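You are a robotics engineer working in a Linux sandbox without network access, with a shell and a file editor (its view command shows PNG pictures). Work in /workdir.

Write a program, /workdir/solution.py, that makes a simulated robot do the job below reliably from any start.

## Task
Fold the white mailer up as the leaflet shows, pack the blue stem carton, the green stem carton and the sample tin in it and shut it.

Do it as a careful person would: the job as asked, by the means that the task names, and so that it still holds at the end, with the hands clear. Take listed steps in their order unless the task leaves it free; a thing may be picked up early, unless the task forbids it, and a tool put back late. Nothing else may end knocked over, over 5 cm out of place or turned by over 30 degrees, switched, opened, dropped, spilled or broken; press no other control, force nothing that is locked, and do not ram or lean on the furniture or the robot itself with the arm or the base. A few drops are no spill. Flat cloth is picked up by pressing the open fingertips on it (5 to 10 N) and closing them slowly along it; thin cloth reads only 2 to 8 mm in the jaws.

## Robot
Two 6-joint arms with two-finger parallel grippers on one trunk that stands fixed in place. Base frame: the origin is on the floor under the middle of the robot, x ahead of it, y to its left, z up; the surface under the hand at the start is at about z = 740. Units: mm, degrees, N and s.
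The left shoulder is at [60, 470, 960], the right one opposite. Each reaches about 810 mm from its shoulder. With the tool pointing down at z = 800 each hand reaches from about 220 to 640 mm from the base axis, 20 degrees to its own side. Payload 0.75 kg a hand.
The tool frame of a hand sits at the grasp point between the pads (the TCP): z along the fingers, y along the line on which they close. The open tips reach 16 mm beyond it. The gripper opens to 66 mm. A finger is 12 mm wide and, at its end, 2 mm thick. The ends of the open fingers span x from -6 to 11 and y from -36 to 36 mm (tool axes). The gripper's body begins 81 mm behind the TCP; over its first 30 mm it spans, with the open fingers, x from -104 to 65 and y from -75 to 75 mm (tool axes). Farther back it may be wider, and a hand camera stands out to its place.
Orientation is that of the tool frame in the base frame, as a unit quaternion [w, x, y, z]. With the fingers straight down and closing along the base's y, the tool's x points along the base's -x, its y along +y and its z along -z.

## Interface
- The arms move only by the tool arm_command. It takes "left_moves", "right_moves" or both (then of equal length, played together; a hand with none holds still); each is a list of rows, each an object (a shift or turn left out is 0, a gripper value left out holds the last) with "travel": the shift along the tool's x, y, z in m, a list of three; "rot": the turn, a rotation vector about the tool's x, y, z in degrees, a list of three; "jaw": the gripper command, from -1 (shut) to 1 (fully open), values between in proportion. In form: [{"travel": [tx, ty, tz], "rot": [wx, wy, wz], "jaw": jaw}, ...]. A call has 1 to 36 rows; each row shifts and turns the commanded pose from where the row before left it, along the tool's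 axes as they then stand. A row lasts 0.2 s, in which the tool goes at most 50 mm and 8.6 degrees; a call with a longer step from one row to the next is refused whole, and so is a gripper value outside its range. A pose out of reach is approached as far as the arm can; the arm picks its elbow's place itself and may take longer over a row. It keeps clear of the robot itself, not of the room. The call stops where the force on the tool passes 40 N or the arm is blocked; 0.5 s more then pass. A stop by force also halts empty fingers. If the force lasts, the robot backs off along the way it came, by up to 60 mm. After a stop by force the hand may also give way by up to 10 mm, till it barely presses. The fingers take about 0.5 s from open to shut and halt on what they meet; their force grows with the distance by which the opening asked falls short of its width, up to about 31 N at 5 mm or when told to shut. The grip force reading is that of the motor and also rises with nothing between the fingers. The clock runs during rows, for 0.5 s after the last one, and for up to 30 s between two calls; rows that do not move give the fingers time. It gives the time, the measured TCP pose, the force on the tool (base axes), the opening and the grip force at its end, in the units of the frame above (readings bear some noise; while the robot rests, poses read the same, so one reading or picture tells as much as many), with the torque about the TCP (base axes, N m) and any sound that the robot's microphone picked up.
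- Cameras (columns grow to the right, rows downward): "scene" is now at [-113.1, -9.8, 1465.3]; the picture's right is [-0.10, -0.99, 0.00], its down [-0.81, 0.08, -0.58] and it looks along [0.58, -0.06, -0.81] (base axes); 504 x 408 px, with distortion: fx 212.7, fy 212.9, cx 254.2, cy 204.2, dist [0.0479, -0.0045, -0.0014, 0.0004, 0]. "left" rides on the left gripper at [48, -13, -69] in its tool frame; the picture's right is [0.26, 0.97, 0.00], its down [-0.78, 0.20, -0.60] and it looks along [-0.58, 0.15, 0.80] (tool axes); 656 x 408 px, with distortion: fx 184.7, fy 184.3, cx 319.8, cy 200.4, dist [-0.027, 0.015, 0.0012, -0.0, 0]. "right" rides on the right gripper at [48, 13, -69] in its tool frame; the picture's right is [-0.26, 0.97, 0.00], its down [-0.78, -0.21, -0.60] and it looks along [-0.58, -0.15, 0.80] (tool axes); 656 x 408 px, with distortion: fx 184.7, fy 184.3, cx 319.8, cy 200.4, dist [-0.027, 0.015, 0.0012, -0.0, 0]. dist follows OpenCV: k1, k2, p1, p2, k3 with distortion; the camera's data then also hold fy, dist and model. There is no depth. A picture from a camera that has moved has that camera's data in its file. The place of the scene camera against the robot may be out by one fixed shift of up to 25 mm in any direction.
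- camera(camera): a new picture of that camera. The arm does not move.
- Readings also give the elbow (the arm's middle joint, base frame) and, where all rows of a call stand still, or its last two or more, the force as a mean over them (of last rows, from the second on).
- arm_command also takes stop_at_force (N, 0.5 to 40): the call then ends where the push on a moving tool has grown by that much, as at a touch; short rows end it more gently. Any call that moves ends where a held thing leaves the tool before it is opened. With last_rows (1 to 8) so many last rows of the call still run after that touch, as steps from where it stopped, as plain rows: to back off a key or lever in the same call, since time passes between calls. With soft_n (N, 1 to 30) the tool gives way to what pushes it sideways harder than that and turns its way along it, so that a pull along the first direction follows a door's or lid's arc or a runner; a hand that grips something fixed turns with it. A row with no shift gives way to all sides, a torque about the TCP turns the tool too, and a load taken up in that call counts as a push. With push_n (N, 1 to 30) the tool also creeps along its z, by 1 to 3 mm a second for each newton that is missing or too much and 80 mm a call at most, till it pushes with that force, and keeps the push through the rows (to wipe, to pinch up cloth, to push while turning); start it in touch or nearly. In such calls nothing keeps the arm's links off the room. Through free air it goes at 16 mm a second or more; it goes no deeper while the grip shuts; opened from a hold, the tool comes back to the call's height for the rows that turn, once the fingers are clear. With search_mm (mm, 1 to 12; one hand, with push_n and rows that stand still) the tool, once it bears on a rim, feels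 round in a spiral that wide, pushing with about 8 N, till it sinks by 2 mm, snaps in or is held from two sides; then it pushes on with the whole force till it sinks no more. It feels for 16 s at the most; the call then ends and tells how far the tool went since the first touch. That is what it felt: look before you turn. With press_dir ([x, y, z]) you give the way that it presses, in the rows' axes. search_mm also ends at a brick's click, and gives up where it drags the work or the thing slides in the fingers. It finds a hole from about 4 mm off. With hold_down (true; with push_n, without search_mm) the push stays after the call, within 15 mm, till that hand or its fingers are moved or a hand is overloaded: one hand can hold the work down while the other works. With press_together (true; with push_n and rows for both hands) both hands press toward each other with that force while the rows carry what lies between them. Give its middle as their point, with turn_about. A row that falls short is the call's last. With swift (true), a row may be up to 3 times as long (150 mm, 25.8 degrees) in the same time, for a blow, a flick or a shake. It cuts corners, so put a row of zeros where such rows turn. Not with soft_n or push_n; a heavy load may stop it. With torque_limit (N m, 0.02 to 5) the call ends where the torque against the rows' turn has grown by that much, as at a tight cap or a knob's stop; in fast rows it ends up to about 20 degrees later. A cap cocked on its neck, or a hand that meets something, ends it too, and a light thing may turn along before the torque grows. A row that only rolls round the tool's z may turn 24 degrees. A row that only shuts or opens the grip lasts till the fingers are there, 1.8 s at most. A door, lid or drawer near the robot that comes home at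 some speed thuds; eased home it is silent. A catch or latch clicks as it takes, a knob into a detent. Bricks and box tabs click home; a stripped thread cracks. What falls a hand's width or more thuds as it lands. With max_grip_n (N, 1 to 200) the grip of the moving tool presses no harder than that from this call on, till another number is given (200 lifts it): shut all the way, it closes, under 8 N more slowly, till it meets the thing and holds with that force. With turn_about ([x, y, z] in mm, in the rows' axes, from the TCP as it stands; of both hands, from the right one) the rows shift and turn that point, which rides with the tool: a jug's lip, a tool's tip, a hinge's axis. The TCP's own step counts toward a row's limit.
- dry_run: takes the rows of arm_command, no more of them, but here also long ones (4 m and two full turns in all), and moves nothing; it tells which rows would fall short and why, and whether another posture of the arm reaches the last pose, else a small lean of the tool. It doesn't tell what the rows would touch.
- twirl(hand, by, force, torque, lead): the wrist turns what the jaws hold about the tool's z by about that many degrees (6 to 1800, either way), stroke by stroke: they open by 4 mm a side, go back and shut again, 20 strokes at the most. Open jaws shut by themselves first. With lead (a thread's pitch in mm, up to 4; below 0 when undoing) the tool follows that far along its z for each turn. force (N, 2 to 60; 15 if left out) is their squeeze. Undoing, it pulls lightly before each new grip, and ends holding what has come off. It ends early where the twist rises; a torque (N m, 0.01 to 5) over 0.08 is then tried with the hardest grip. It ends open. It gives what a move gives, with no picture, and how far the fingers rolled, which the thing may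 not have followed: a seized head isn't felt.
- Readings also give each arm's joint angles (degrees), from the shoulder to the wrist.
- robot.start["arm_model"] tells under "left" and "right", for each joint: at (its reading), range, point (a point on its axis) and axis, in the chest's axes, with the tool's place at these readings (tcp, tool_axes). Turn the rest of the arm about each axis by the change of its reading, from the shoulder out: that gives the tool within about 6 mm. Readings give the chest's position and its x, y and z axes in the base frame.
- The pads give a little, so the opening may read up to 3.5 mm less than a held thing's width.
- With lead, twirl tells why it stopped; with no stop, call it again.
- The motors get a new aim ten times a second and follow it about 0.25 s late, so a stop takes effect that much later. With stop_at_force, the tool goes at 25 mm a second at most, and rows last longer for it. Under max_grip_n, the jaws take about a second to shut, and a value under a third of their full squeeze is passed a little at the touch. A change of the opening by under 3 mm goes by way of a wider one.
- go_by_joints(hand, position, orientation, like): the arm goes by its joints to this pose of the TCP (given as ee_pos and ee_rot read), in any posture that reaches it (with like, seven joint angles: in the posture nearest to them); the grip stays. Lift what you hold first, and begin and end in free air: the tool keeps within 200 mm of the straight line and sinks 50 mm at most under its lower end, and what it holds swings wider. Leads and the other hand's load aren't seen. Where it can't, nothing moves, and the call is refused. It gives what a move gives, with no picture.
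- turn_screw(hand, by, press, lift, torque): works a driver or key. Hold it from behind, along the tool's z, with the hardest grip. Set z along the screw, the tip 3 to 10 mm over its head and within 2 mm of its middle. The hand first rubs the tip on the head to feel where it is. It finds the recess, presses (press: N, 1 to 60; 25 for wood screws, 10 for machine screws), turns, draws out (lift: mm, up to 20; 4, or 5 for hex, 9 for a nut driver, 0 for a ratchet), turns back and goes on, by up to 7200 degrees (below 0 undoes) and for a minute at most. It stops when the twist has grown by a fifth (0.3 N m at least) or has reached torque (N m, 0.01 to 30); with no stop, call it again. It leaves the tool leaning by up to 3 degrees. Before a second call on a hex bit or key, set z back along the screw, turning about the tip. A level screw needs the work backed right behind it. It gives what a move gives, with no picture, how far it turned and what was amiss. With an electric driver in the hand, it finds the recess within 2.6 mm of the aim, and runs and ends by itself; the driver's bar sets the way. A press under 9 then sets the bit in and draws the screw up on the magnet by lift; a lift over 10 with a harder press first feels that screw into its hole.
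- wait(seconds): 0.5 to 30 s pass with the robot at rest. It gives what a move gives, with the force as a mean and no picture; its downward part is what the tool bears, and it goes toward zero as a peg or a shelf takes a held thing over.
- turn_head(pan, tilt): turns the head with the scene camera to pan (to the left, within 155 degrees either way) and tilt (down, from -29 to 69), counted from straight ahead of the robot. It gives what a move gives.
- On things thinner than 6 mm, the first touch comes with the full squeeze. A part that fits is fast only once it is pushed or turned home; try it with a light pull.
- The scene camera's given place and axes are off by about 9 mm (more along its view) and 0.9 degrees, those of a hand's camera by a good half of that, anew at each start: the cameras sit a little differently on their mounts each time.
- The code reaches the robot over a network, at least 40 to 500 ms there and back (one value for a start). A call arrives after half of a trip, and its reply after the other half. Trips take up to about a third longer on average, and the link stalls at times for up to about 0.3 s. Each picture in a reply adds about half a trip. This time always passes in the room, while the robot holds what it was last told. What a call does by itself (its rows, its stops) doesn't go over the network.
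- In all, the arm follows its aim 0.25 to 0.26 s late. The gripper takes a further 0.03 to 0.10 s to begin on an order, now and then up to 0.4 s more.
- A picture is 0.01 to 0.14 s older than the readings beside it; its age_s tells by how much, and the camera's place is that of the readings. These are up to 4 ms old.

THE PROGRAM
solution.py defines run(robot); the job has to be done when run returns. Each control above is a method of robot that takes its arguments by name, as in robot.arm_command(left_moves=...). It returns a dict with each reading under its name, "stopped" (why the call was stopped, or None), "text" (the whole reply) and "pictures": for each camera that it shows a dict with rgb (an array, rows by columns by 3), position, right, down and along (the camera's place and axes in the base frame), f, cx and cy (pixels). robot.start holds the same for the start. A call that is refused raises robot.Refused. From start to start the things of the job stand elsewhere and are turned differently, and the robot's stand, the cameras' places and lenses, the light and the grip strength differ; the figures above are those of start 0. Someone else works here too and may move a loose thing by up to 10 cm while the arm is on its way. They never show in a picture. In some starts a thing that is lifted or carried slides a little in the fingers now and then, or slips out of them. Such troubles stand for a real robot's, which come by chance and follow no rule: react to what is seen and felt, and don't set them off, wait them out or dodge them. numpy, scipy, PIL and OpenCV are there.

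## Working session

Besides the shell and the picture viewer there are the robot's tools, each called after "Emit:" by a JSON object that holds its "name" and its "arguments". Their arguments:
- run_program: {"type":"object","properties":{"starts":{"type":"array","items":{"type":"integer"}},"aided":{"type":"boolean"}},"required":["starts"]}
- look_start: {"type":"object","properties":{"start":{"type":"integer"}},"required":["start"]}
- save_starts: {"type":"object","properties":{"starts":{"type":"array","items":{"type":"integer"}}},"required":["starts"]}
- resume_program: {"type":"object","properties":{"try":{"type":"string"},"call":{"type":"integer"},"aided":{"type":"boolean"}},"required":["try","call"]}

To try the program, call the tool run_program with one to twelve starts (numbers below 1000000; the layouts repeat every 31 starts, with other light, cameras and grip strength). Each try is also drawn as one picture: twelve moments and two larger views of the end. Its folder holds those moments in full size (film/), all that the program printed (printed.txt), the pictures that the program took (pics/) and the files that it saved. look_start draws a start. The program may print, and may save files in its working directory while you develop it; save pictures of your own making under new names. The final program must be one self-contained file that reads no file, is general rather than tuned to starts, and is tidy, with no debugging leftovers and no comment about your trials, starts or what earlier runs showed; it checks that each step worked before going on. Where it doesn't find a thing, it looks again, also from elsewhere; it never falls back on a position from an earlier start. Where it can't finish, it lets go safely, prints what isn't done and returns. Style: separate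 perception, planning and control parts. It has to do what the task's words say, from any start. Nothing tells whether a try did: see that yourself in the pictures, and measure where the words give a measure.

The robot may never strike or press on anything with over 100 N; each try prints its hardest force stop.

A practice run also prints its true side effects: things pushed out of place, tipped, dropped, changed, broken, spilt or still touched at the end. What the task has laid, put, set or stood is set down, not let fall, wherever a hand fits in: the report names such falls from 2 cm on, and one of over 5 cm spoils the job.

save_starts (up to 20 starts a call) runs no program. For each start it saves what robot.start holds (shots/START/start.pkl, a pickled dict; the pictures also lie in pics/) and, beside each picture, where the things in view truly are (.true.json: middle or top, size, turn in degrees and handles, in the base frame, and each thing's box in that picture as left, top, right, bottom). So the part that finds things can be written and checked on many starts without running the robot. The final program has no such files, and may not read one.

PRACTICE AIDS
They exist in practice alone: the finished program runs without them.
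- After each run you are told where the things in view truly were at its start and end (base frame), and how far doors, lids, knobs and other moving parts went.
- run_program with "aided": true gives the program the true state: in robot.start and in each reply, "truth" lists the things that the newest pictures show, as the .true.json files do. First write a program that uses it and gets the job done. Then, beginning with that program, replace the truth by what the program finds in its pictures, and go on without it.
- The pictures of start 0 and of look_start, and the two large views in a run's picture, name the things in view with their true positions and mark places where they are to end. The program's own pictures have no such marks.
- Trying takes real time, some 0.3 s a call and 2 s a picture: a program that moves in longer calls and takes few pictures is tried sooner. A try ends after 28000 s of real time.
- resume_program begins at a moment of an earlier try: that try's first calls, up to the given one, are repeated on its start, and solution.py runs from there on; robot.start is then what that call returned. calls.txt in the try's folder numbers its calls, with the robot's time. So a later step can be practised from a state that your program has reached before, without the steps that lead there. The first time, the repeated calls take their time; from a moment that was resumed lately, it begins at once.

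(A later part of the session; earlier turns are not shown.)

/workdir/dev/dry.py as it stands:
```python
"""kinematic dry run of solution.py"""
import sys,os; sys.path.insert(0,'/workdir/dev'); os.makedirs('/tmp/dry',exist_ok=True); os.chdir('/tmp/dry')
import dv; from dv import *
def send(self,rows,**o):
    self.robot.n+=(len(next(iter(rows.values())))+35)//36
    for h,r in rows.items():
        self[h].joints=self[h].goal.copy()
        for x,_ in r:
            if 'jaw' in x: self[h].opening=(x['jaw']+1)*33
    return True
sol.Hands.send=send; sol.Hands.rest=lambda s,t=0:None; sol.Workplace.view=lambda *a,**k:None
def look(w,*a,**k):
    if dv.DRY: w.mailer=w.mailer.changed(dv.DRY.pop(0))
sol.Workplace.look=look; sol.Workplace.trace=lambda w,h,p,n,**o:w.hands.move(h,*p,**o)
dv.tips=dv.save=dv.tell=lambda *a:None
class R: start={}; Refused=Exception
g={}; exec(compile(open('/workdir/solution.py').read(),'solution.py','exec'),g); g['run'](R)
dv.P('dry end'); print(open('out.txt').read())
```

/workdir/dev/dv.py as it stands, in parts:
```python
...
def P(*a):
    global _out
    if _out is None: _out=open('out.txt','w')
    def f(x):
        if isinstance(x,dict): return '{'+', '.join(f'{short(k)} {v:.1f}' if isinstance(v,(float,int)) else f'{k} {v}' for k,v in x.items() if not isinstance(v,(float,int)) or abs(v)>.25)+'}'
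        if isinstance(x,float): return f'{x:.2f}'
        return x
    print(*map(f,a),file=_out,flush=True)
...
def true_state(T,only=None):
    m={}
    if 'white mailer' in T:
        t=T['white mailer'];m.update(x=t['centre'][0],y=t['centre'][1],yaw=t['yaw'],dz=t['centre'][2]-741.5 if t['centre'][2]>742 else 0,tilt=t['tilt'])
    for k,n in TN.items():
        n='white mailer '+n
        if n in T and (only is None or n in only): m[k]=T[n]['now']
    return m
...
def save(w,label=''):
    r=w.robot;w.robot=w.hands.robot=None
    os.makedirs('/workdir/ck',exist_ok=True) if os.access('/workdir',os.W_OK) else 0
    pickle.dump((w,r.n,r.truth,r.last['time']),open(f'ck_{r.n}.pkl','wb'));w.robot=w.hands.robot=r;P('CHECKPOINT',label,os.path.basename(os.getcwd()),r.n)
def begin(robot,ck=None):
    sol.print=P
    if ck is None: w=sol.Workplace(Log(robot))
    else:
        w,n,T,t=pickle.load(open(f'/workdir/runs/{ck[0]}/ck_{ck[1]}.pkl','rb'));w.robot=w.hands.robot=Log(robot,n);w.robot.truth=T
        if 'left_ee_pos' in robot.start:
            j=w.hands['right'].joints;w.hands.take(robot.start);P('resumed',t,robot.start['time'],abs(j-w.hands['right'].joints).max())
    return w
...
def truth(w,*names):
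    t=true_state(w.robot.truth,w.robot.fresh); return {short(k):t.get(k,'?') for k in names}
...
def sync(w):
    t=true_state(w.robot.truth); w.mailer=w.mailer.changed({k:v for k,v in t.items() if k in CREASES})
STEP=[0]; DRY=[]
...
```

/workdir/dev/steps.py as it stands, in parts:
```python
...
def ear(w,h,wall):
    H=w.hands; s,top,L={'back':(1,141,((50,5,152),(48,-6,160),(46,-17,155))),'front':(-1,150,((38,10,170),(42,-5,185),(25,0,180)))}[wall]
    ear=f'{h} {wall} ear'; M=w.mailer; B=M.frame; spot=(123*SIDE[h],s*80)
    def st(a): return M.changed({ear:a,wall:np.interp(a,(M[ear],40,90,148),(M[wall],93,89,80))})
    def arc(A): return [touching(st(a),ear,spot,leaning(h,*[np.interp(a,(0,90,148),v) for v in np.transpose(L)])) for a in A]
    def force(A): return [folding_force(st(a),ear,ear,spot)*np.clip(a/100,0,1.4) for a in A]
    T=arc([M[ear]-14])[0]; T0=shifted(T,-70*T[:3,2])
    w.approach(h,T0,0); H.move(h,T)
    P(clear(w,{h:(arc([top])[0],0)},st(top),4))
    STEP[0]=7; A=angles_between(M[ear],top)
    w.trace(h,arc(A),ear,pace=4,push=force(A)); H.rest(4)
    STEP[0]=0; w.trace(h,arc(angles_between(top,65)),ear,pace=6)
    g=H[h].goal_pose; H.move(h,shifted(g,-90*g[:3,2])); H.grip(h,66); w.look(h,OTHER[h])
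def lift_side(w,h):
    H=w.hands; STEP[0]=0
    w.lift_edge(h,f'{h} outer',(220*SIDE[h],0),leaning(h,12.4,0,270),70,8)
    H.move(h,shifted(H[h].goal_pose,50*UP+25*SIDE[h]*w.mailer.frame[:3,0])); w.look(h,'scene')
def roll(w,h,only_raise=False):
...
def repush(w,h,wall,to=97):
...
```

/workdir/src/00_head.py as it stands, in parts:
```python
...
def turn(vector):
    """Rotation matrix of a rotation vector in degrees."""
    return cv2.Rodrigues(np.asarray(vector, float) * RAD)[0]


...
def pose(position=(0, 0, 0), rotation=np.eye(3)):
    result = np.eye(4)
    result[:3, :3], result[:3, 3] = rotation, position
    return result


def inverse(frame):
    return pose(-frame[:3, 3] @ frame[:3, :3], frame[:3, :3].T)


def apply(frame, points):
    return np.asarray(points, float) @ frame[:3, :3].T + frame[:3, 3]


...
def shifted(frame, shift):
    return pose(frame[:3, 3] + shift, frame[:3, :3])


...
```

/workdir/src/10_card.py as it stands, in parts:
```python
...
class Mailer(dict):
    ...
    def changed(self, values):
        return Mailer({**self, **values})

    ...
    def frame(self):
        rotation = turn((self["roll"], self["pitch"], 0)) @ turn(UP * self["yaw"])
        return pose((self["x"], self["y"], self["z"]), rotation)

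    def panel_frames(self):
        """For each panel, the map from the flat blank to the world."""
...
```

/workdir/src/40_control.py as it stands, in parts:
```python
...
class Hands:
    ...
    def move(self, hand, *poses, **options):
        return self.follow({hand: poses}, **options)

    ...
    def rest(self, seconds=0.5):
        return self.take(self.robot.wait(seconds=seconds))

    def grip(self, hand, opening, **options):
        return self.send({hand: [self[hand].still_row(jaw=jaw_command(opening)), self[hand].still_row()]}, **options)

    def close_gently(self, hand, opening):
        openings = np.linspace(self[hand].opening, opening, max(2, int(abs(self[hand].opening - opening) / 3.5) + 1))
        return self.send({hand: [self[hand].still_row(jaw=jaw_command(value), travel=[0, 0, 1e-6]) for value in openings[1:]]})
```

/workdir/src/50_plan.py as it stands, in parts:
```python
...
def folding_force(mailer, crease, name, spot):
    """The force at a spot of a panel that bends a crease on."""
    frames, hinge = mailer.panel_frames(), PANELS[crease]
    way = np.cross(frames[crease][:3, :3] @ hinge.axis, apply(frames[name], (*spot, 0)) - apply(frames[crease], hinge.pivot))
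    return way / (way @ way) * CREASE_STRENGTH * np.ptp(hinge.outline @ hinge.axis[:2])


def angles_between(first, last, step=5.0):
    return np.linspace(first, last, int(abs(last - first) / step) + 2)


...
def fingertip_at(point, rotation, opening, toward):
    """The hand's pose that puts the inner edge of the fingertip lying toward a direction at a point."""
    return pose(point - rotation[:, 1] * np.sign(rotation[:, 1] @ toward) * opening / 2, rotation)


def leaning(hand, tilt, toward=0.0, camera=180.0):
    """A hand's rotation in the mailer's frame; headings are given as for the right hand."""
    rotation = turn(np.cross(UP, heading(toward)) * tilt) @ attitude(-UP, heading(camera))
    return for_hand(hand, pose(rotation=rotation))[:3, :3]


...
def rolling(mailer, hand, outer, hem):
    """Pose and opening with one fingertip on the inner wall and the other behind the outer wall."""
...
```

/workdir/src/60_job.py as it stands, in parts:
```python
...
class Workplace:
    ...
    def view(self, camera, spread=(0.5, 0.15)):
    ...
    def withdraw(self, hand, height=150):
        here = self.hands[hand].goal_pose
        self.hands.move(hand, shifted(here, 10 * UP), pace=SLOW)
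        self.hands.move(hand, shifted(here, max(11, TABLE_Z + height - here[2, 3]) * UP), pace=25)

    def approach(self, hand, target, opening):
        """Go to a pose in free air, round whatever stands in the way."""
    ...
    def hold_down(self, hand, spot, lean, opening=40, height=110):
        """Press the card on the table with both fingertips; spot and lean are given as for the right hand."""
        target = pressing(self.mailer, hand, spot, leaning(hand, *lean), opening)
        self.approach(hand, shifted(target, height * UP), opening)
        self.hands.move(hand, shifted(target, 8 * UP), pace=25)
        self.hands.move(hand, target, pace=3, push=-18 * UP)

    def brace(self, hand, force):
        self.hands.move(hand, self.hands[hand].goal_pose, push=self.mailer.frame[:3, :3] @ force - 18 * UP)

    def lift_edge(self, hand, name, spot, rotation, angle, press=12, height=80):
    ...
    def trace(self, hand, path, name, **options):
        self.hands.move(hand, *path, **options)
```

```bash
cd /workdir; cat src/60_job.py
```

```text
# ======================================================================
# The job
# ======================================================================


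class Workplace:
    """The robot's hands and cameras, and what it knows of the mailer."""

    def __init__(self, robot):
        self.robot = robot
        self.hands = Hands(robot)
        self.mailer = None
        self.scene_step = np.zeros(6)

    def view(self, camera, spread=(0.5, 0.15)):
        picture = self.robot.camera(camera=camera)["pictures"][camera]
        if camera == "scene":
            view = View(picture, nudged(reported_camera(picture), self.scene_step), spread)
        else:
            view = View(picture, self.hands[camera].model.camera(self.hands[camera].joints), spread)
        for hand, arm in self.hands.arms.items():
            blocks = arm.model.blocks(arm.joints, arm.opening)
            view.hide(blocks[:4] if hand == camera else blocks)
        return view

    def calibrate(self):
        for hand in HANDS:
            self.hands.restart_at(hand, parking_pose(hand))
        self.hands.take(self.robot.turn_head(pan=-10, tilt=52))
        scene = self.view("scene", (9, 0.9))
        fit = find_flat_blank(scene)
        print('scene', fit.agreement, fit.mailer)
        calibration = Calibration({hand: self.hands[hand].model for hand in HANDS}, fit.mailer)
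        for hand in ("right", "left"):
            arm, views = self.hands[hand], []
            for target in survey_poses(arm.model, calibration.mailer):
                self.hands.swing(hand, [arm.goal, arm.model.posture(target)])
                known = sum(sighting[0] == hand for sighting in calibration.sightings)
                views.append(self.view(hand, (10, 6 if known < 3 else 2)))
                fit = locate_camera(views[-1], calibration.mailer)
                print(hand, round(fit.agreement, 2), fit.found.sum())
                if fit.agreement > 0.85 and fit.found.sum() > 100:
                    calibration.add_sighting(hand, arm.joints, fit)
                    calibration.solve()
            mount, information, agreement = locate_fingers(views, arm.model.camera_mount, arm.opening)
            print('fingers', agreement, difference(mount, arm.model.camera_mount), arm.model.errors[13:])
            calibration.add_mount(hand, mount, information)
            print(calibration.solve(), arm.model.errors)
            self.hands.swing(hand, [arm.goal, arm.model.posture(parking_pose(hand))])
        self.mailer = calibration.mailer
        fit = locate_camera(scene, self.mailer)
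        self.scene_step = difference(fit.cameras[0], scene.reported)
        print('scene', fit.agreement, self.scene_step, self.mailer)

    def at(self, hand, position, along, camera_side):
        return self.mailer.frame @ for_hand(hand, pose(position, attitude(along, camera_side)))

    def withdraw(self, hand, height=150):
        here = self.hands[hand].goal_pose
        self.hands.move(hand, shifted(here, 10 * UP), pace=SLOW)
        self.hands.move(hand, shifted(here, max(11, TABLE_Z + height - here[2, 3]) * UP), pace=25)

    def approach(self, hand, target, opening):
        """Go to a pose in free air, round whatever stands in the way."""
        arm, frame = self.hands[hand], self.mailer.frame
        here, aside = arm.goal_pose, SIDE[hand] * frame[:3, 0]
        beside = frame @ pose((SIDE[hand] * 240, -30, 170), leaning(hand, 10, 0, 250))
        shifts = [60 * UP, 80 * aside + 40 * UP, 140 * UP, 170 * aside + 60 * UP]
        detours = [[shifted(here, shift), shifted(target, shift)] for shift in shifts] + [[beside]]
        detours += [[shifted(here, shift), beside] + last for shift in shifts for last in ([], [shifted(target, 70 * UP)])]
        surroundings = Surroundings(arm, self.hands[OTHER[hand]], self.mailer, [])
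        self.hands.swing(hand, surroundings.route(target, opening, detours), opening)

    def hold_down(self, hand, spot, lean, opening=40, height=110):
        """Press the card on the table with both fingertips; spot and lean are given as for the right hand."""
        target = pressing(self.mailer, hand, spot, leaning(hand, *lean), opening)
        self.approach(hand, shifted(target, height * UP), opening)
        self.hands.move(hand, shifted(target, 8 * UP), pace=25)
        self.hands.move(hand, target, pace=3, push=-18 * UP)

    def brace(self, hand, force):
        self.hands.move(hand, self.hands[hand].goal_pose, push=self.mailer.frame[:3, :3] @ force - 18 * UP)

    def lift_edge(self, hand, name, spot, rotation, angle, press=12, height=80):
        def beside():
            return edge_path(self.mailer, name, spot, rotation, [self.mailer[name]], -3, FULL_OPENING)[0]

        self.approach(hand, shifted(beside(), height * UP), FULL_OPENING)
        self.look(hand)
        self.hands.move(hand, shifted(beside(), 8 * UP), pace=20)
        self.hands.move(hand, beside(), pace=2.5, push=-2 * UP)
        opening = FULL_OPENING - 2 * (press + 3)
        self.hands.close_gently(hand, opening)
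        angles = angles_between(self.mailer[name] + 5, angle)
        self.trace(hand, edge_path(self.mailer, name, spot, rotation, angles, press, opening), name, pace=2, push=UP)
        self.hands.grip(hand, FULL_OPENING)

    def trace(self, hand, path, name, **options):
        self.hands.move(hand, *path, **options)
```

Emit:
{"name": "resume_program", "arguments": {"try": "035_start14", "call": 179, "aided": true}}

```text
start 14: the program ran to its end; ended at 566 s after 81 calls; force stops 0; side effects: stem mailer is still touched; picture: runs/045_start14/film.png
truly, at the start (base frame, mm): white mailer middle [390.0, -103.0, 741.0], turned -97.0 degrees; blue stem carton middle [433.0, 169.0, 749.0], turned 9.0 degrees; white mailer inside top [394.0, -104.0, 743.0], turned -97.0 degrees; green stem carton middle [411.0, -459.0, 749.0], turned -29.0 degrees; sample tin middle [474.0, -349.0, 748.0], turned -98.0 degrees; white mailer right inner wall middle [365.0, -291.0, 741.0], turned to 0.0 degrees (shut 90.0, open 0.0); white mailer right wall top middle [370.0, -257.0, 741.0], turned to 0.0 degrees (shut 90.0, open 0.0); white mailer right outer wall middle [374.0, -222.0, 741.0], turned to -0.0 degrees (shut 90.0, open 0.0); white mailer right front ear middle [292.0, -200.0, 741.0], turned to -0.0 degrees (shut 90.0, open 0.0); white mailer right back ear middle [459.0, -222.0, 741.0], turned to 0.0 degrees (shut 90.0, open 0.0); white mailer left front ear middle [321.0, 16.0, 741.0], turned to -0.0 degrees (shut 90.0, open 0.0); white mailer right lid wing middle [545.0, -225.0, 741.0], turned to 0.0 degrees (shut 90.0, open 0.0); white mailer left outer wall middle [405.0, 16.0, 741.0], turned to -0.0 degrees (shut 90.0,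 open 0.0); white mailer left wall top middle [410.0, 50.0, 741.0], turned to 0.0 degrees (shut 90.0, open 0.0); white mailer front wall middle [305.0, -92.0, 741.0], turned to 0.0 degrees (shut 90.0, open 0.0); white mailer back wall middle [475.0, -114.0, 741.0], turned to -0.0 degrees (shut 90.0, open 0.0)
truly, at the end (base frame, mm): white mailer middle [412.0, -4.0, 741.0], turned -76.0 degrees; blue stem carton middle [558.0, 166.0, 749.0], turned 0.0 degrees; white mailer inside top [416.0, -3.0, 743.0], turned -76.0 degrees; green stem carton middle [411.0, -459.0, 749.0], turned -29.0 degrees; sample tin middle [474.0, -349.0, 748.0], turned -98.0 degrees; white mailer left front ear middle [320.0, 83.0, 769.0], turned to -15.3 degrees (shut 90.0, open 0.0); white mailer left outer wall middle [382.0, 112.0, 742.0], turned to 0.3 degrees (shut 90.0, open 0.0); white mailer front wall middle [352.0, -20.0, 772.0], turned to 75.8 degrees (shut 90.0, open 0.0); white mailer right inner wall middle [459.0, -188.0, 742.0], turned to -1.0 degrees (shut 90.0, open 0.0); white mailer left wall top middle [374.0, 146.0, 742.0], turned to 0.5 degrees (shut 90.0, open 0.0); white mailer back wall middle [470.0, 10.0, 773.0], turned to 80.2 degrees (shut 90.0, open 0.0); white mailer right wall top middle [451.0, -154.0, 742.0], turned to 0.8 degrees (shut 90.0, open 0.0); white mailer left inner wall middle [365.0, 179.0, 742.0], turned to 0.0 degrees (shut 90.0, open 0.0); white mailer left lid wing middle [452.0, 109.0, 856.0], turned to -1.4 degrees (shut 90.0, open 0.0); white mailer lid middle [476.0, 12.0, 856.0], turned to 8.2 degrees (shut 90.0, open 0.0); white mailer right front ear middle [396.0, -97.0, 777.0], turned to 88.4 degrees (shut 90.0, open 0.0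)
truly, parts that move: white mailer right inner wall turns from 90 (shut) to 0 (open) degrees: 0 at the start, -1.1 to 1.2 on the way, -1 at the end; white mailer right wall top turns from 90 (shut) to 0 (open) degrees: 0 at the start, 0 to 1.2 on the way, 0.8 at the end; white mailer right outer wall turns from 90 (shut) to 0 (open) degrees: -0 at the start, -0 to 0.4 on the way, 0.4 at the end; white mailer right front ear turns from 90 (shut) to 0 (open) degrees: -0 at the start, -34.5 to 152.5 on the way, 88.4 at the end; white mailer right back ear turns from 90 (shut) to 0 (open) degrees: 0 at the start, -72.3 to 16.3 on the way, 3.7 at the end; white mailer left front ear turns from 90 (shut) to 0 (open) degrees: -0 at the start, -34.7 to -0 on the way, -15.3 at the end; white mailer right lid wing turns from 90 (shut) to 0 (open) degrees: 0 at the start, -0.8 to 88.1 on the way, 49.1 at the end; white mailer left outer wall turns from 90 (shut) to 0 (open) degrees: -0 at the start, -0.1 to 1.4 on the way, 0.3 at the end
```

```bash
cd /workdir; ./o
```

```text
== /workdir/runs/045_start14
resumed 355.90 355.90 0.02
  !! 183 right far -45
  !! 184 right far -56
  !! 185 right far -46
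186 tuck/lid/back ? 2 141 e[1,-5,6] @ 393.00 -13.00 -90.00 0
191 145/5 147/3 | 149/4 | 150/5 153/3 |
{back 160.8, lid -0.5, front 48.2, Lbe -72.3}
     right tip [11.  -4.9 23.6] goal [10.   5.7 28.6] F [-6.  1. 14.] w 0.00
194 tuck/lid/back 1 2 97 e[2,-1,1] @ 392.00 -13.00 -90.00 0
197 look 0.87 {x 391.7, y -9.8, z 741.5, yaw -89.7, front 48.1, back 96.2, lid 1.6, tuck 0.9, Lbe -36.5, Ltop 1.4, Rfe 14.4, Rbe -72.3, Rwing -0.8}
201 Lfe/front -4 138 e[3,-1,0] @ 393.00 -13.00 -90.00 0
204 142/-1 | 145/-1 | 148/1 |
{front 150.4, Lfe -34.7, Rfe -34.5}
     right tip [-39.7 -11.9  25.6] goal [-42.   -7.1  26.8] F [ 7. -6. 17.] w 0.00
206 front 89 e[1,-1,1] @ 393.00 -13.00 -90.00 0
210 look 0.79 {x 392.9, y -9.9, z 741.5, yaw -89.6, front 88.6, back 91.4, lid 1.3, tuck 0.9, Lfe -15.4, Lbe -36.5, Ltop 1.4, Rfe -14.4, Rbe -72.3, Rwing -0.8}
CHECKPOINT  045_start14 210
214 look 0.75 {x 392.4, y -8.8, z 741.5, yaw -89.6, front 88.6, back 91.4, lid 1.3, tuck 0.9, Lfe -15.4, Lbe -36.5, Ltop 0.6, Rfe -14.4, Rbe -72.3, Rwing -0.8, Rtop 1.2, Rinner 1.2}
r.f--Rbe 0; r.f+-Rbe -0; r.rail-Rwing -5
227 Rbe/back 14 92 e[0,0,2] | 4 92 e[1,-1,0] | 4 92 e[1,-2,0] | 4 92 e[0,-2,1] | 4 92 e[1,-3,0] | 4 92 e[0,2,3] | 4 92 e[0,3,3] @ 411.00 -3.00 -77.00 0
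229 Rbe/back 4 92 e[1,-1,0] @ 411.00 -3.00 -77.00 0
233 look 0.72 {x 410.3, z 741.5, yaw -76.3, front 83.8, back 91.6, lid 27.5, tuck 0.9, Lfe -15.4, Lbe -32.2, Lwing -1.5, Louter 0.4, Ltop 0.5, Rfe -14.7, Rbe 3.7, Rwing 11.5, Rtop 0.7, Rinner 0.8}
r.f--Rfe -0; r.rail-lid -9; r.rail-tuck 4; r.rail-Rwing -17; r.cam-tuck 2
240 Rfe/front 10 92 e[0,-2,1] | 45 94 e[3,-1,0] | 85 92 e[1,-1,2] | 116 81 e[4,0,2] | 152 76 e[1,-5,-1] @ 411.00 -4.00 -77.00 0
242 Rfe/front 88 76 e[0,-1,0] @ 411.00 -4.00 -77.00 0
246 look 0.79 {x 410.2, y -0.4, z 741.5, yaw -75.9, front 75.8, back 80.2, lid 9.5, tuck 0.9, Lfe -15.3, Lbe -32.3, Lwing -1.5, Louter 0.4, Ltop 0.5, Rfe 88.4, Rbe 3.7, Rwing 49.2, Rtop 0.7, Rinner 0.8}
CHECKPOINT  045_start14 246
249 look 0.88 {x 410.8, z 741.5, yaw -76.0, front 75.8, back 80.2, lid 9.5, tuck 0.9, Lfe -15.3, Lbe -32.3, Lwing -1.5, Louter 0.4, Ltop 0.5, Rfe 88.4, Rbe 3.7, Rwing 49.2, Rtop 0.7, Rinner 0.8}
255 Router ? e[1,-2,0] @ 412.00 -4.00 -76.00 0
259 look 0.74 {x 412.2, y -0.9, z 741.5, yaw -75.1, front 75.8, back 80.2, lid 8.2, tuck 0.8, Lfe -15.3, Lbe -32.3, Lwing -1.4, Louter 0.3, Ltop 0.5, Rfe 88.4, Rbe 3.7, Rwing 49.1, Router 0.4, Rtop 0.7, Rinner -1.1}
EXC StepFailed('the right hand cannot reach that far') ['dv.py:154', 'solution.py:13', 'steps.py:56', '40_control.py:188', '40_control.py:181']
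17:46:31
```

```bash
cd /workdir; cat > solution.py <<'E'
import sys; sys.path.insert(0,'/workdir/dev')
from steps import *
@main
def run(robot):
    w=begin(robot,('045_start14',210)); H=w.hands
    w.robot.truth['white mailer right back ear']['now']=-36.5; sync(w)
    DRY[:]=[{},{'right back ear':80},{'right front ear':85,'front':76,'back':80},{},{'right outer':30},{'right outer':50}]
    w.withdraw('left',100)
    w.approach('right',w.mailer.frame@pose((190,0,110),leaning('right',35,0,180)),66); w.look('right')
    w.hold_down('left',(52,-12),(26,-15,90),30,170)
    ear(w,'right','back'); ear(w,'right','front'); save(w)
    w.brace('left',(3,0,0)); lift_side(w,'right'); roll(w,'right',True); save(w)
    for wall in ('back','front'):
        if w.mailer[wall]<86: repush(w,'right',wall)
    w.look('left'); save(w); roll(w,'right'); save(w)
E
sed -i "s/    P(clear(w,{h:(arc(\[top\])\[0\],0)},st(top),4))/    P(clear(w,{h:(arc([top])[0],0)},st(top),4),'| start',clear(w,{h:(T,0)},M,4),'|',clear(w,{h:(T0,0)},M,4))/" dev/steps.py
python3 dev/dry.py 2>&1 | grep -E "start|EXC|!!" | head
```

```text
r.f--Rbe 0; r.f+-Rbe -0; r.rail-Rwing -5 | start r.rail-Rwing -1 | 
r.f--Rfe -0 | start  | 
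```

Emit:
{"name": "resume_program", "arguments": {"try": "045_start14", "call": 210, "aided": true}}

```text
start 14: the program ran to its end; ended at 626 s after 72 calls; force stops 0; side effects: stem mailer is still touched; picture: runs/046_start14/film.png
truly, at the start (base frame, mm): white mailer middle [390.0, -103.0, 741.0], turned -97.0 degrees; blue stem carton middle [433.0, 169.0, 749.0], turned 9.0 degrees; white mailer inside top [394.0, -104.0, 743.0], turned -97.0 degrees; green stem carton middle [411.0, -459.0, 749.0], turned -29.0 degrees; sample tin middle [474.0, -349.0, 748.0], turned -98.0 degrees; white mailer right inner wall middle [365.0, -291.0, 741.0], turned to 0.0 degrees (shut 90.0, open 0.0); white mailer right wall top middle [370.0, -257.0, 741.0], turned to 0.0 degrees (shut 90.0, open 0.0); white mailer right outer wall middle [374.0, -222.0, 741.0], turned to -0.0 degrees (shut 90.0, open 0.0); white mailer right front ear middle [292.0, -200.0, 741.0], turned to -0.0 degrees (shut 90.0, open 0.0); white mailer right back ear middle [459.0, -222.0, 741.0], turned to 0.0 degrees (shut 90.0, open 0.0); white mailer left front ear middle [321.0, 16.0, 741.0], turned to -0.0 degrees (shut 90.0, open 0.0); white mailer right lid wing middle [545.0, -225.0, 741.0], turned to 0.0 degrees (shut 90.0, open 0.0); white mailer left outer wall middle [405.0, 16.0, 741.0], turned to -0.0 degrees (shut 90.0, open 0.0); white mailer left wall top middle [410.0, 50.0, 741.0], turned to 0.0 degrees (shut 90.0, open 0.0); white mailer front wall middle [305.0, -92.0, 741.0], turned to 0.0 degrees (shut 90.0, open 0.0); white mailer back wall middle [475.0, -114.0, 741.0], turned to -0.0 degrees (shut 90.0, open 0.0)
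truly, at the end (base frame, mm): white mailer middle [398.0, -12.0, 741.0], turned -86.0 degrees; blue stem carton middle [558.0, 166.0, 749.0], turned 0.0 degrees; white mailer inside top [402.0, -11.0, 743.0], turned -86.0 degrees; green stem carton middle [411.0, -459.0, 749.0], turned -29.0 degrees; white mailer left front ear middle [331.0, 92.0, 771.0], turned to -15.2 degrees (shut 90.0, open 0.0); white mailer left outer wall middle [391.0, 108.0, 742.0], turned to 0.6 degrees (shut 90.0, open 0.0); white mailer front wall middle [344.0, -15.0, 773.0], turned to 88.8 degrees (shut 90.0, open 0.0); white mailer back wall middle [452.0, -8.0, 773.0], turned to 90.7 degrees (shut 90.0, open 0.0); white mailer right inner wall middle [410.0, -193.0, 778.0], turned to 0.6 degrees (shut 90.0, open 0.0); white mailer left wall top middle [388.0, 143.0, 742.0], turned to 0.5 degrees (shut 90.0, open 0.0); white mailer left lid wing middle [443.0, 92.0, 857.0], turned to 0.0 degrees (shut 90.0, open 0.0); white mailer right wall top middle [408.0, -162.0, 765.0], turned to 0.4 degrees (shut 90.0, open 0.0); white mailer left inner wall middle [386.0, 177.0, 743.0], turned to 0.0 degrees (shut 90.0, open 0.0); white mailer lid middle [449.0, -8.0, 857.0], turned to 1.4 degrees (shut 90.0, open 0.0); white mailer right front ear middle [373.0, -97.0, 772.0], turned to 92.3 degrees (shut 90.0, open 0.0); white mailer right back ear middle [434.0, -97.0, 771.0], turned to 83.2 degrees (shut 90.0, open 0.0)
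truly, parts that move: white mailer right inner wall turns from 90 (shut) to 0 (open) degrees: 0 at the start, 0 to 11.4 on the way, 0.6 at the end; white mailer right wall top turns from 90 (shut) to 0 (open) degrees: 0 at the start, 0 to 12.4 on the way, 0.4 at the end; white mailer right outer wall turns from 90 (shut) to 0 (open) degrees: -0 at the start, -5.4 to 61.1 on the way, 21.1 at the end; white mailer right front ear turns from 90 (shut) to 0 (open) degrees: -0 at the start, -34.5 to 159.2 on the way, 92.3 at the end; white mailer right back ear turns from 90 (shut) to 0 (open) degrees: 0 at the start, -72.3 to 144 on the way, 83.2 at the end; white mailer left front ear turns from 90 (shut) to 0 (open) degrees: -0 at the start, -34.7 to -0 on the way, -15.2 at the end; white mailer right lid wing turns from 90 (shut) to 0 (open) degrees: 0 at the start, -0.8 to 1.5 on the way, 1.3 at the end; white mailer left outer wall turns from 90 (shut) to 0 (open) degrees: -0 at the start, -0.1 to 1.4 on the way, 0.6 at the end
```

```bash
cd /workdir; ./o
```

```text
== /workdir/runs/046_start14
resumed 434.00 434.20 0.21
214 look 0.89 {x 392.4, y -8.6, z 741.5, yaw -89.6, front 88.6, back 91.4, lid 1.3, tuck 0.9, Lfe -15.4, Lbe -36.5, Ltop 0.6, Rfe -14.4, Rbe -36.5, Rwing -0.8, Rtop 1.2, Rinner 1.2}
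r.f--Rbe 0; r.f+-Rbe -0; r.rail-Rwing -5 | start r.rail-Rwing -1 | 
226 Rbe/back -9 93 e[1,1,0] | 28 93 e[1,-1,0] | 58 93 e[2,0,0] | 96 91 e[1,0,1] | 133 82 e[1,2,3] | 143 80 e[1,2,2] @ 393.00 -12.00 -90.00 0
228 Rbe/back 83 80 e[1,-1,0] @ 393.00 -12.00 -90.00 0
232 look 0.75 {x 392.5, y -8.6, z 741.5, yaw -89.3, front 88.5, back 80.1, lid 1.3, tuck 0.9, Lfe -15.4, Lbe -36.4, Ltop 0.6, Rfe -14.4, Rbe 83.1, Rwing 1.4, Rtop 1.1, Rinner 1.2}
r.f--Rfe -0 | start  | 
239 Rfe/front 12 94 e[0,0,2] | 32 96 e[3,-2,-1] | 84 92 e[0,2,1] | 125 78 e[0,-2,1] | 159 73 e[0,-5,0] @ 397.00 -10.00 -87.00 0
241 Rfe/front 92 72 e[1,-1,0] @ 397.00 -10.00 -87.00 0
245 look 0.79 {x 396.1, y -6.7, z 741.5, yaw -86.6, front 72.2, back 80.5, lid 1.3, tuck 0.9, Lfe -15.3, Lbe -36.4, Louter 0.7, Ltop 0.6, Rfe 92.4, Rbe 83.1, Rwing 1.4, Rtop 1.1, Rinner 1.1}
CHECKPOINT  046_start14 245
248 look 0.81 {x 397.0, y -6.6, z 741.5, yaw -86.7, front 72.2, back 80.5, lid 1.3, tuck 0.9, Lfe -15.3, Lbe -36.4, Louter 0.7, Ltop 0.6, Rfe 92.4, Rbe 83.1, Rwing 1.4, Rtop 1.1, Rinner 1.1}
254 Router 61 e[3,0,1] @ 398.00 -10.00 -87.00 0
258 look 0.55 {x 397.8, y -6.9, z 741.5, yaw -86.1, front 72.2, back 80.5, lid 0.9, tuck 0.9, Lfe -15.3, Lbe -36.4, Louter 0.7, Ltop 0.6, Rfe 92.4, Rbe 83.1, Rwing 1.3, Router 58.6, Rtop 5.9, Rinner 0.6}
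261 Rinner/Rtop/Router 1 0 27 e[2,-1,2] @ 398.00 -11.00 -87.00 0
262 Rinner/Rtop/Router 1 0 27 e[2,0,2] @ 398.00 -11.00 -87.00 0
264 Rinner/Rtop/Router 1 0 27 e[2,0,2] @ 398.00 -11.00 -87.00 0
268 look 0.82 {x 397.1, y -7.4, z 741.5, yaw -86.1, front 72.2, back 80.5, lid 0.8, tuck 0.9, Lfe -15.3, Lbe -36.4, Louter 0.6, Ltop 0.5, Rfe 92.4, Rbe 83.0, Rwing 1.3, Router 26.9, Rtop 0.4, Rinner 0.6}
CHECKPOINT  046_start14 268
272 lid/back 8 91 e[3,1,0] @ 398.00 -11.00 -87.00 0
274 lid/back 1 91 e[2,-1,0] @ 398.00 -11.00 -87.00 0
277 front 92 e[1,-5,1] @ 398.00 -12.00 -87.00 0
279 front 89 e[2,-1,0] @ 398.00 -11.00 -86.00 0
280 look 0.62 {x 397.6, y -8.0, z 741.5, yaw -85.8, front 88.8, back 90.7, lid 1.4, tuck 0.8, Lfe -15.2, Lbe -36.4, Louter 0.6, Ltop 0.5, Rfe 92.3, Rbe 83.2, Rwing 1.3, Router 21.1, Rtop 0.4, Rinner 0.6}
CHECKPOINT  046_start14 280
EXC StepFailed('the right hand cannot reach that far') ['dv.py:154', 'solution.py:15', 'steps.py:56', '40_control.py:188', '40_control.py:181']
17:56:04
```

```bash
cd /workdir; cat > solution.py <<'E'
import sys; sys.path.insert(0,'/workdir/dev')
from steps import *
@main
def run(robot):
    w=begin(robot,('046_start14',280)); H=w.hands; h='right'
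    DRY[:]=[{},{'right outer':35}]
    w.lift_edge(h,f'{h} outer',(220*SIDE[h],0),leaning(h,12.4,0,270),78,8)
    H.move(h,shifted(H[h].goal_pose,50*UP+25*SIDE[h]*w.mailer.frame[:3,0])); H.rest(1); w.look(h,'left','scene')
    w.mailer['right outer']=min(w.mailer['right outer'],38); save(w)
    roll(w,'right'); save(w)
E
python3 dev/dry.py 2>&1 | grep -E "start|EXC|!!" | head
```

```text
(no output)
```

Emit:
{"name": "resume_program", "arguments": {"try": "046_start14", "call": 280, "aided": true}}

```text
start 14: the program ran to its end; ended at 686 s after 35 calls; force stops 0; side effects: stem mailer is still touched; picture: runs/047_start14/film.png
truly, at the start (base frame, mm): white mailer middle [390.0, -103.0, 741.0], turned -97.0 degrees; blue stem carton middle [433.0, 169.0, 749.0], turned 9.0 degrees; white mailer inside top [394.0, -104.0, 743.0], turned -97.0 degrees; green stem carton middle [411.0, -459.0, 749.0], turned -29.0 degrees; sample tin middle [474.0, -349.0, 748.0], turned -98.0 degrees; white mailer right inner wall middle [365.0, -291.0, 741.0], turned to 0.0 degrees (shut 90.0, open 0.0); white mailer right wall top middle [370.0, -257.0, 741.0], turned to 0.0 degrees (shut 90.0, open 0.0); white mailer right outer wall middle [374.0, -222.0, 741.0], turned to -0.0 degrees (shut 90.0, open 0.0); white mailer right front ear middle [292.0, -200.0, 741.0], turned to -0.0 degrees (shut 90.0, open 0.0); white mailer right back ear middle [459.0, -222.0, 741.0], turned to 0.0 degrees (shut 90.0, open 0.0); white mailer left front ear middle [321.0, 16.0, 741.0], turned to -0.0 degrees (shut 90.0, open 0.0); white mailer right lid wing middle [545.0, -225.0, 741.0], turned to 0.0 degrees (shut 90.0, open 0.0); white mailer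 left outer wall middle [405.0, 16.0, 741.0], turned to -0.0 degrees (shut 90.0, open 0.0); white mailer left wall top middle [410.0, 50.0, 741.0], turned to 0.0 degrees (shut 90.0, open 0.0); white mailer front wall middle [305.0, -92.0, 741.0], turned to 0.0 degrees (shut 90.0, open 0.0); white mailer back wall middle [475.0, -114.0, 741.0], turned to -0.0 degrees (shut 90.0, open 0.0)
truly, at the end (base frame, mm): white mailer middle [399.0, -11.0, 741.0], turned -85.0 degrees; blue stem carton middle [558.0, 166.0, 749.0], turned 0.0 degrees; white mailer inside top [403.0, -11.0, 743.0], turned -85.0 degrees; green stem carton middle [411.0, -459.0, 749.0], turned -29.0 degrees; sample tin middle [474.0, -349.0, 748.0], turned -98.0 degrees; white mailer left front ear middle [330.0, 91.0, 771.0], turned to -15.2 degrees (shut 90.0, open 0.0); white mailer left outer wall middle [390.0, 108.0, 742.0], turned to 0.5 degrees (shut 90.0, open 0.0); white mailer front wall middle [345.0, -16.0, 773.0], turned to 88.7 degrees (shut 90.0, open 0.0); white mailer right inner wall middle [408.0, -111.0, 815.0], turned to 37.2 degrees (shut 90.0, open 0.0); white mailer right lid wing middle [465.0, -107.0, 857.0], turned to 1.2 degrees (shut 90.0, open 0.0); white mailer left wall top middle [387.0, 143.0, 742.0], turned to 0.5 degrees (shut 90.0, open 0.0); white mailer back wall middle [455.0, -7.0, 773.0], turned to 87.1 degrees (shut 90.0, open 0.0); white mailer right wall top middle [410.0, -137.0, 794.0], turned to 57.3 degrees (shut 90.0, open 0.0); white mailer right front ear middle [376.0, -99.0, 772.0], turned to 88.9 degrees (shut 90.0, open 0.0); white mailer lid middle [458.0, -7.0, 857.0], turned to 1.3 degrees (shut 90.0, open 0.0); white mailer right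 outer wall middle [408.0, -119.0, 766.0], turned to 51.6 degrees (shut 90.0, open 0.0)
truly, parts that move: white mailer right inner wall turns from 90 (shut) to 0 (open) degrees: 0 at the start, 0 to 67.4 on the way, 37.2 at the end; white mailer right wall top turns from 90 (shut) to 0 (open) degrees: 0 at the start, 0 to 99.5 on the way, 57.3 at the end; white mailer right outer wall turns from 90 (shut) to 0 (open) degrees: -0 at the start, -1.2 to 90.4 on the way, 51.6 at the end; white mailer right front ear turns from 90 (shut) to 0 (open) degrees: -0 at the start, -14.4 to 159.2 on the way, 88.9 at the end; white mailer right back ear turns from 90 (shut) to 0 (open) degrees: 0 at the start, 0 to 90.1 on the way, 89.2 at the end; white mailer left front ear turns from 90 (shut) to 0 (open) degrees: -0 at the start, -15.4 to -0 on the way, -15.2 at the end; white mailer right lid wing turns from 90 (shut) to 0 (open) degrees: 0 at the start, -0.8 to 1.5 on the way, 1.2 at the end; white mailer left outer wall turns from 90 (shut) to 0 (open) degrees: -0 at the start, -0.1 to 0.8 on the way, 0.5 at the end
```

```bash
cd /workdir; ./o
```

```text
== /workdir/runs/047_start14
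resumed 613.80 613.90 0.09
282 look 0.85 {x 398.0, y -8.2, z 741.5, yaw -85.8, front 88.8, back 90.7, lid 1.4, tuck 0.8, Lfe -15.2, Lbe -36.3, Louter 0.6, Ltop 0.5, Rfe 92.3, Rbe 83.2, Rwing 1.3, Router 21.1, Rtop 0.4, Rinner 0.6}
287 Router 73 e[3,0,1] @ 398.00 -12.00 -86.00 0
293 look 0.53 {x 397.9, y -8.4, z 741.5, yaw -85.7, front 88.8, back 88.5, lid 1.3, tuck 0.8, Lfe -15.2, Lbe -36.3, Louter 0.6, Ltop 0.5, Rfe 92.3, Rbe 87.2, Rwing 1.2, Router 67.5, Rtop 4.9, Rinner 1.0}
CHECKPOINT  047_start14 293
296 Rinner/Rtop/Router 5 6 88 e[4,-1,1] @ 399.00 -11.00 -85.00 0
297 Rinner/Rtop/Router 13 15 90 e[1,-2,0] @ 399.00 -11.00 -85.00 0
     {front 88.8, back 87.1, Rfe 92.3, Rbe 90.1}
298 Rinner/Rtop/Router 14 33 90 e[2,-2,0] @ 399.00 -11.00 -85.00 0
299 Rinner/Rtop/Router 13 54 90 e[2,-2,-2] @ 399.00 -11.00 -85.00 0
300 Rinner/Rtop/Router 12 77 90 e[4,-3,-4] @ 399.00 -11.00 -85.00 0
301 Rinner/Rtop/Router 11 99 90 e[3,-2,-3] @ 399.00 -11.00 -85.00 0
     {front 88.8, back 87.1, Rfe 92.3, Rbe 90.0}
302 Rinner/Rtop/Router 28 100 90 e[1,-2,-1] @ 399.00 -11.00 -85.00 0
303 Rinner/Rtop/Router 47 99 90 e[0,-1,0] @ 399.00 -11.00 -85.00 0
304 Rinner/Rtop/Router 60 99 90 e[-2,-1,3] @ 399.00 -11.00 -85.00 0
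     {front 88.8, back 87.1, Rfe 90.7, Rbe 89.7}
305 Rinner/Rtop/Router 63 98 89 e[-6,-1,6] @ 399.00 -11.00 -85.00 0
{Router 89.1, Rtop 94.8, Rinner 67.4, front 88.8, back 87.1}
     left tip [-54.7 -15.6   8.1] goal [-53. -14.   9.] F [-1.  0. 19.] w 28.40
     right tip [78.6 -7.9 23.1] goal [84.5 -7.  17.4] F [-5.  1.  8.] w 21.40
315 look 0.79 {x 398.7, y -7.9, z 741.5, yaw -84.8, front 88.7, back 87.1, lid 1.3, tuck 0.8, Lfe -15.2, Lbe -36.3, Louter 0.5, Ltop 0.5, Rfe 88.9, Rbe 89.2, Rwing 1.2, Router 51.6, Rtop 57.3, Rinner 37.2}
CHECKPOINT  047_start14 315
18:06:46
```

```bash
cd /workdir; cat >> dev/steps.py <<'E'
def roll_to(w,h,hems):
    H=w.hands; M=w.mailer; o=M[f'{h} outer']; out=SIDE[h]*M.frame[:3,0]; inner=f'{h} inner'
    def hook(o,gap): return fingertip_at(apply(M.changed({f'{h} outer':o}).panel_frames()[inner],(220*SIDE[h],0,-1.5))+gap*out-22*UP,rolling(M,h,o,0)[0][:3,:3]@turn(SIDE[h]*UP*np.interp(o,(30,60),(15,0))),66,-out)
    w.approach(h,shifted(hook(o,12),70*UP),66); H.move(h,hook(o,12))
    STEP[0]=0; w.trace(h,[hook(a,1) for a in angles_between(o,75,12)]+[rolling(M,h,90,10)[0]],inner,pace=5)
    F=[folding_force(M.changed({f'{h} outer':90,f'{h} top':hem/2,inner:hem/2}),inner,inner,(204*SIDE[h],0))*(1 if hem<=90 else UP) for hem in hems]
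    w.trace(h,[rolling(M,h,90,a)[0] for a in hems],inner,pace=3,push=F,opening=[rolling(M,h,90,a)[1] for a in hems])
def st(w,h,label=''):
    t=true_state(w.robot.truth,w.robot.fresh); T=inverse(w.mailer.frame)@w.hands[h].pose
    P(w.robot.n,label,*[t.get(f'{h} {k}','?') for k in('outer','top','inner')],'tilt',t.get('tilt'),'tip',T[:3,3].round(1),'lean',round(-T[0,2]/RAD,1),'w',w.hands[h].opening,'F',(w.mailer.frame[:3,:3].T@w.robot.last[h+'_contact_force']).round(),w.robot.last[h+'_grasp_force'])
E
cat > solution.py <<'E'
import sys; sys.path.insert(0,'/workdir/dev')
from steps import *
@main
def run(robot):
    w=begin(robot,('047_start14',293)); H=w.hands; h='right'
    roll_to(w,h,(30,50,70,90,110,130,150)); st(w,h); save(w)
    def at(x,z,tilt=0): return w.mailer.frame@pose((x,-7,z),turn(X_AXIS*11)@leaning(h,tilt,0,90))
    H.move(h,at(75,9),pace=3,opening=[30]); st(w,h,'low'); w.view('left')
    H.close_gently(h,0); st(w,h,'shut')
    for i in range(3): H.rest(1.5); st(w,h)
    H.move(h,at(84,9),pace=3); st(w,h,'out'); H.rest(2); st(w,h)
    for tilt in (3,0,3,0):
        H.move(h,at(85,9,tilt)); H.rest(1); st(w,h,f'tilt{tilt}')
    w.view('left'); save(w)
E
python3 dev/dry.py 2>&1 | grep -E "start|EXC|!!" | head
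```

```text
EXC KeyError('right_contact_force') ['dv.py:154', 'solution.py:6', 'steps.py:86']
```

Emit:
{"name": "resume_program", "arguments": {"try": "047_start14", "call": 293, "aided": true}}

```text
start 14: the program ran to its end; ended at 692 s after 22 calls; force stops 0; side effects: stem mailer is still touched; stem mailer right side is still touched; stem mailer right inner is still touched; picture: runs/048_start14/film.png
truly, at the start (base frame, mm): white mailer middle [390.0, -103.0, 741.0], turned -97.0 degrees; blue stem carton middle [433.0, 169.0, 749.0], turned 9.0 degrees; white mailer inside top [394.0, -104.0, 743.0], turned -97.0 degrees; green stem carton middle [411.0, -459.0, 749.0], turned -29.0 degrees; sample tin middle [474.0, -349.0, 748.0], turned -98.0 degrees; white mailer right inner wall middle [365.0, -291.0, 741.0], turned to 0.0 degrees (shut 90.0, open 0.0); white mailer right wall top middle [370.0, -257.0, 741.0], turned to 0.0 degrees (shut 90.0, open 0.0); white mailer right outer wall middle [374.0, -222.0, 741.0], turned to -0.0 degrees (shut 90.0, open 0.0); white mailer right front ear middle [292.0, -200.0, 741.0], turned to -0.0 degrees (shut 90.0, open 0.0); white mailer right back ear middle [459.0, -222.0, 741.0], turned to 0.0 degrees (shut 90.0, open 0.0); white mailer left front ear middle [321.0, 16.0, 741.0], turned to -0.0 degrees (shut 90.0, open 0.0); white mailer right lid wing middle [545.0, -225.0, 741.0], turned to 0.0 degrees (shut 90.0, open 0.0); white mailer left outer wall middle [405.0, 16.0, 741.0], turned to -0.0 degrees (shut 90.0, open 0.0); white mailer left wall top middle [410.0, 50.0, 741.0], turned to 0.0 degrees (shut 90.0, open 0.0); white mailer front wall middle [305.0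, -92.0, 741.0], turned to 0.0 degrees (shut 90.0, open 0.0); white mailer back wall middle [475.0, -114.0, 741.0], turned to -0.0 degrees (shut 90.0, open 0.0)
truly, at the end (base frame, mm): white mailer middle [398.0, -12.0, 741.0], turned -86.0 degrees; blue stem carton middle [558.0, 166.0, 749.0], turned 0.0 degrees; white mailer inside top [402.0, -11.0, 743.0], turned -86.0 degrees; green stem carton middle [411.0, -459.0, 749.0], turned -29.0 degrees; sample tin middle [474.0, -349.0, 748.0], turned -98.0 degrees; white mailer right front ear middle [373.0, -99.0, 772.0], turned to 89.5 degrees (shut 90.0, open 0.0); white mailer right outer wall middle [404.0, -100.0, 773.0], turned to 89.8 degrees (shut 90.0, open 0.0); white mailer right inner wall middle [404.0, -93.0, 775.0], turned to 105.4 degrees (shut 90.0, open 0.0); white mailer right wall top middle [404.0, -97.0, 805.0], turned to 74.8 degrees (shut 90.0, open 0.0); white mailer right back ear middle [436.0, -94.0, 773.0], turned to 89.5 degrees (shut 90.0, open 0.0); white mailer left front ear middle [330.0, 92.0, 771.0], turned to -15.1 degrees (shut 90.0, open 0.0); white mailer left outer wall middle [390.0, 108.0, 742.0], turned to 0.8 degrees (shut 90.0, open 0.0); white mailer front wall middle [344.0, -15.0, 773.0], turned to 88.7 degrees (shut 90.0, open 0.0); white mailer left wall top middle [388.0, 143.0, 742.0], turned to 0.5 degrees (shut 90.0, open 0.0); white mailer back wall middle [454.0, -8.0, 773.0], turned to 86.8 degrees (shut 90.0, open 0.0); white mailer right lid wing middle [464.0, -108.0, 857.0], turned to 1.2 degrees (shut 90.0, open 0.0)
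truly, parts that move: white mailer right inner wall turns from 90 (shut) to 0 (open) degrees: 0 at the start, 0 to 110.6 on the way, 105.4 at the end; white mailer right wall top turns from 90 (shut) to 0 (open) degrees: 0 at the start, 0 to 98.4 on the way, 74.8 at the end; white mailer right outer wall turns from 90 (shut) to 0 (open) degrees: -0 at the start, -0 to 90.4 on the way, 89.8 at the end; white mailer right front ear turns from 90 (shut) to 0 (open) degrees: -0 at the start, -0 to 92.3 on the way, 89.5 at the end; white mailer right back ear turns from 90 (shut) to 0 (open) degrees: 0 at the start, 0 to 90 on the way, 89.5 at the end; white mailer left front ear turns from 90 (shut) to 0 (open) degrees: -0 at the start, -15.2 to -0 on the way, -15.1 at the end; white mailer right lid wing turns from 90 (shut) to 0 (open) degrees: 0 at the start, 0 to 1.3 on the way, 1.2 at the end; white mailer left outer wall turns from 90 (shut) to 0 (open) degrees: -0 at the start, -0 to 0.8 on the way, 0.8 at the end
```

```bash
cd /workdir; ./o
```

```text
== /workdir/runs/048_start14
resumed 643.10 643.50 0.04
296 Rinner/Rtop/Router 5 6 88 e[3,-1,1] @ 399.00 -11.00 -85.00 0
298 Rinner/Rtop/Router 46 98 89 e[0,-1,2] @ 399.00 -11.00 -85.00 0
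298  89.10 98.30 46.40 tilt 0 tip [73.2 -8.1 26.4] lean 6.50 w 36.20 F [ 8. -9.  4.] 0.50
CHECKPOINT  048_start14 298
299 low 89.10 98.20 61.30 tilt 0 tip [75.1 -6.  11.5] lean 0.10 w 29.20 F [ 8. -6.  5.] 0.50
301 shut 90.40 75.70 93.30 tilt 0 tip [78.9 -5.6 11.2] lean -0.70 w 19.20 F [10. -6. 11.] 19.30
302  90.30 70.30 109.70 tilt 0 tip [83.2 -3.4 10.6] lean -1.20 w 8.60 F [12. -8. 10.] 21.90
303  90.30 70.40 109.60 tilt 0 tip [83.2 -3.3 10.6] lean -1.20 w 8.60 F [12. -5. 10.] 21.10
304  90.30 70.50 109.50 tilt 0 tip [83.1 -3.3 10.5] lean -1.30 w 8.60 F [11. -5. 10.] 21.50
305 out 90.00 70.20 109.90 tilt 0 tip [83.7 -5.4 10.7] lean 0.10 w 8.40 F [-14.  11.  -7.] 21.30
306  90.00 70.20 109.90 tilt 0 tip [84.  -6.  10.8] lean 0.10 w 8.40 F [-11.   9.  -9.] 21.20
308 tilt3 90.00 69.50 110.60 tilt 0 tip [83.8 -7.1 10.7] lean 3.30 w 8.60 F [-13.  10.  -7.] 22.10
310 tilt0 89.90 72.70 107.50 tilt 0 tip [84.5 -7.9 10.7] lean 0.10 w 8.40 F [ 9. -8.  4.] 22.10
312 tilt3 89.90 72.10 108.10 tilt 0 tip [84.4 -8.3 10.2] lean 3.30 w 8.60 F [-12.  10.  -8.] 22.30
314 tilt0 89.80 74.80 105.40 tilt 0 tip [84.8 -8.7 10.5] lean 0.30 w 8.40 F [ 7. -8.  4.] 21.40
CHECKPOINT  048_start14 315
18:10:52
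```

```bash
cd /workdir; cat > solution.py <<'E'
import sys; sys.path.insert(0,'/workdir/dev')
from steps import *
@main
def run(robot):
    w=begin(robot,('048_start14',298)); H=w.hands; h='right'
    def at(x,z,tilt=0): return w.mailer.frame@pose((x,-7,z),turn(X_AXIS*11)@leaning(h,tilt,0,90))
    H.move(h,at(76,6,6),pace=3,opening=[30]); st(w,h,'low')
    H.move(h,at(85,6,3),pace=1.5,opening=[0]); st(w,h,'shut'); H.grip(h,0); st(w,h)
    for tilt in (-5,3,-5,3,-5,0):
        H.move(h,at(85,6,tilt)); st(w,h,f'tilt{tilt}')
    H.close_gently(h,20); st(w,h,'open'); H.grip(h,40); H.rest(2); st(w,h,'open')
    w.view('left'); save(w)
E
```

```text
(no output)
```

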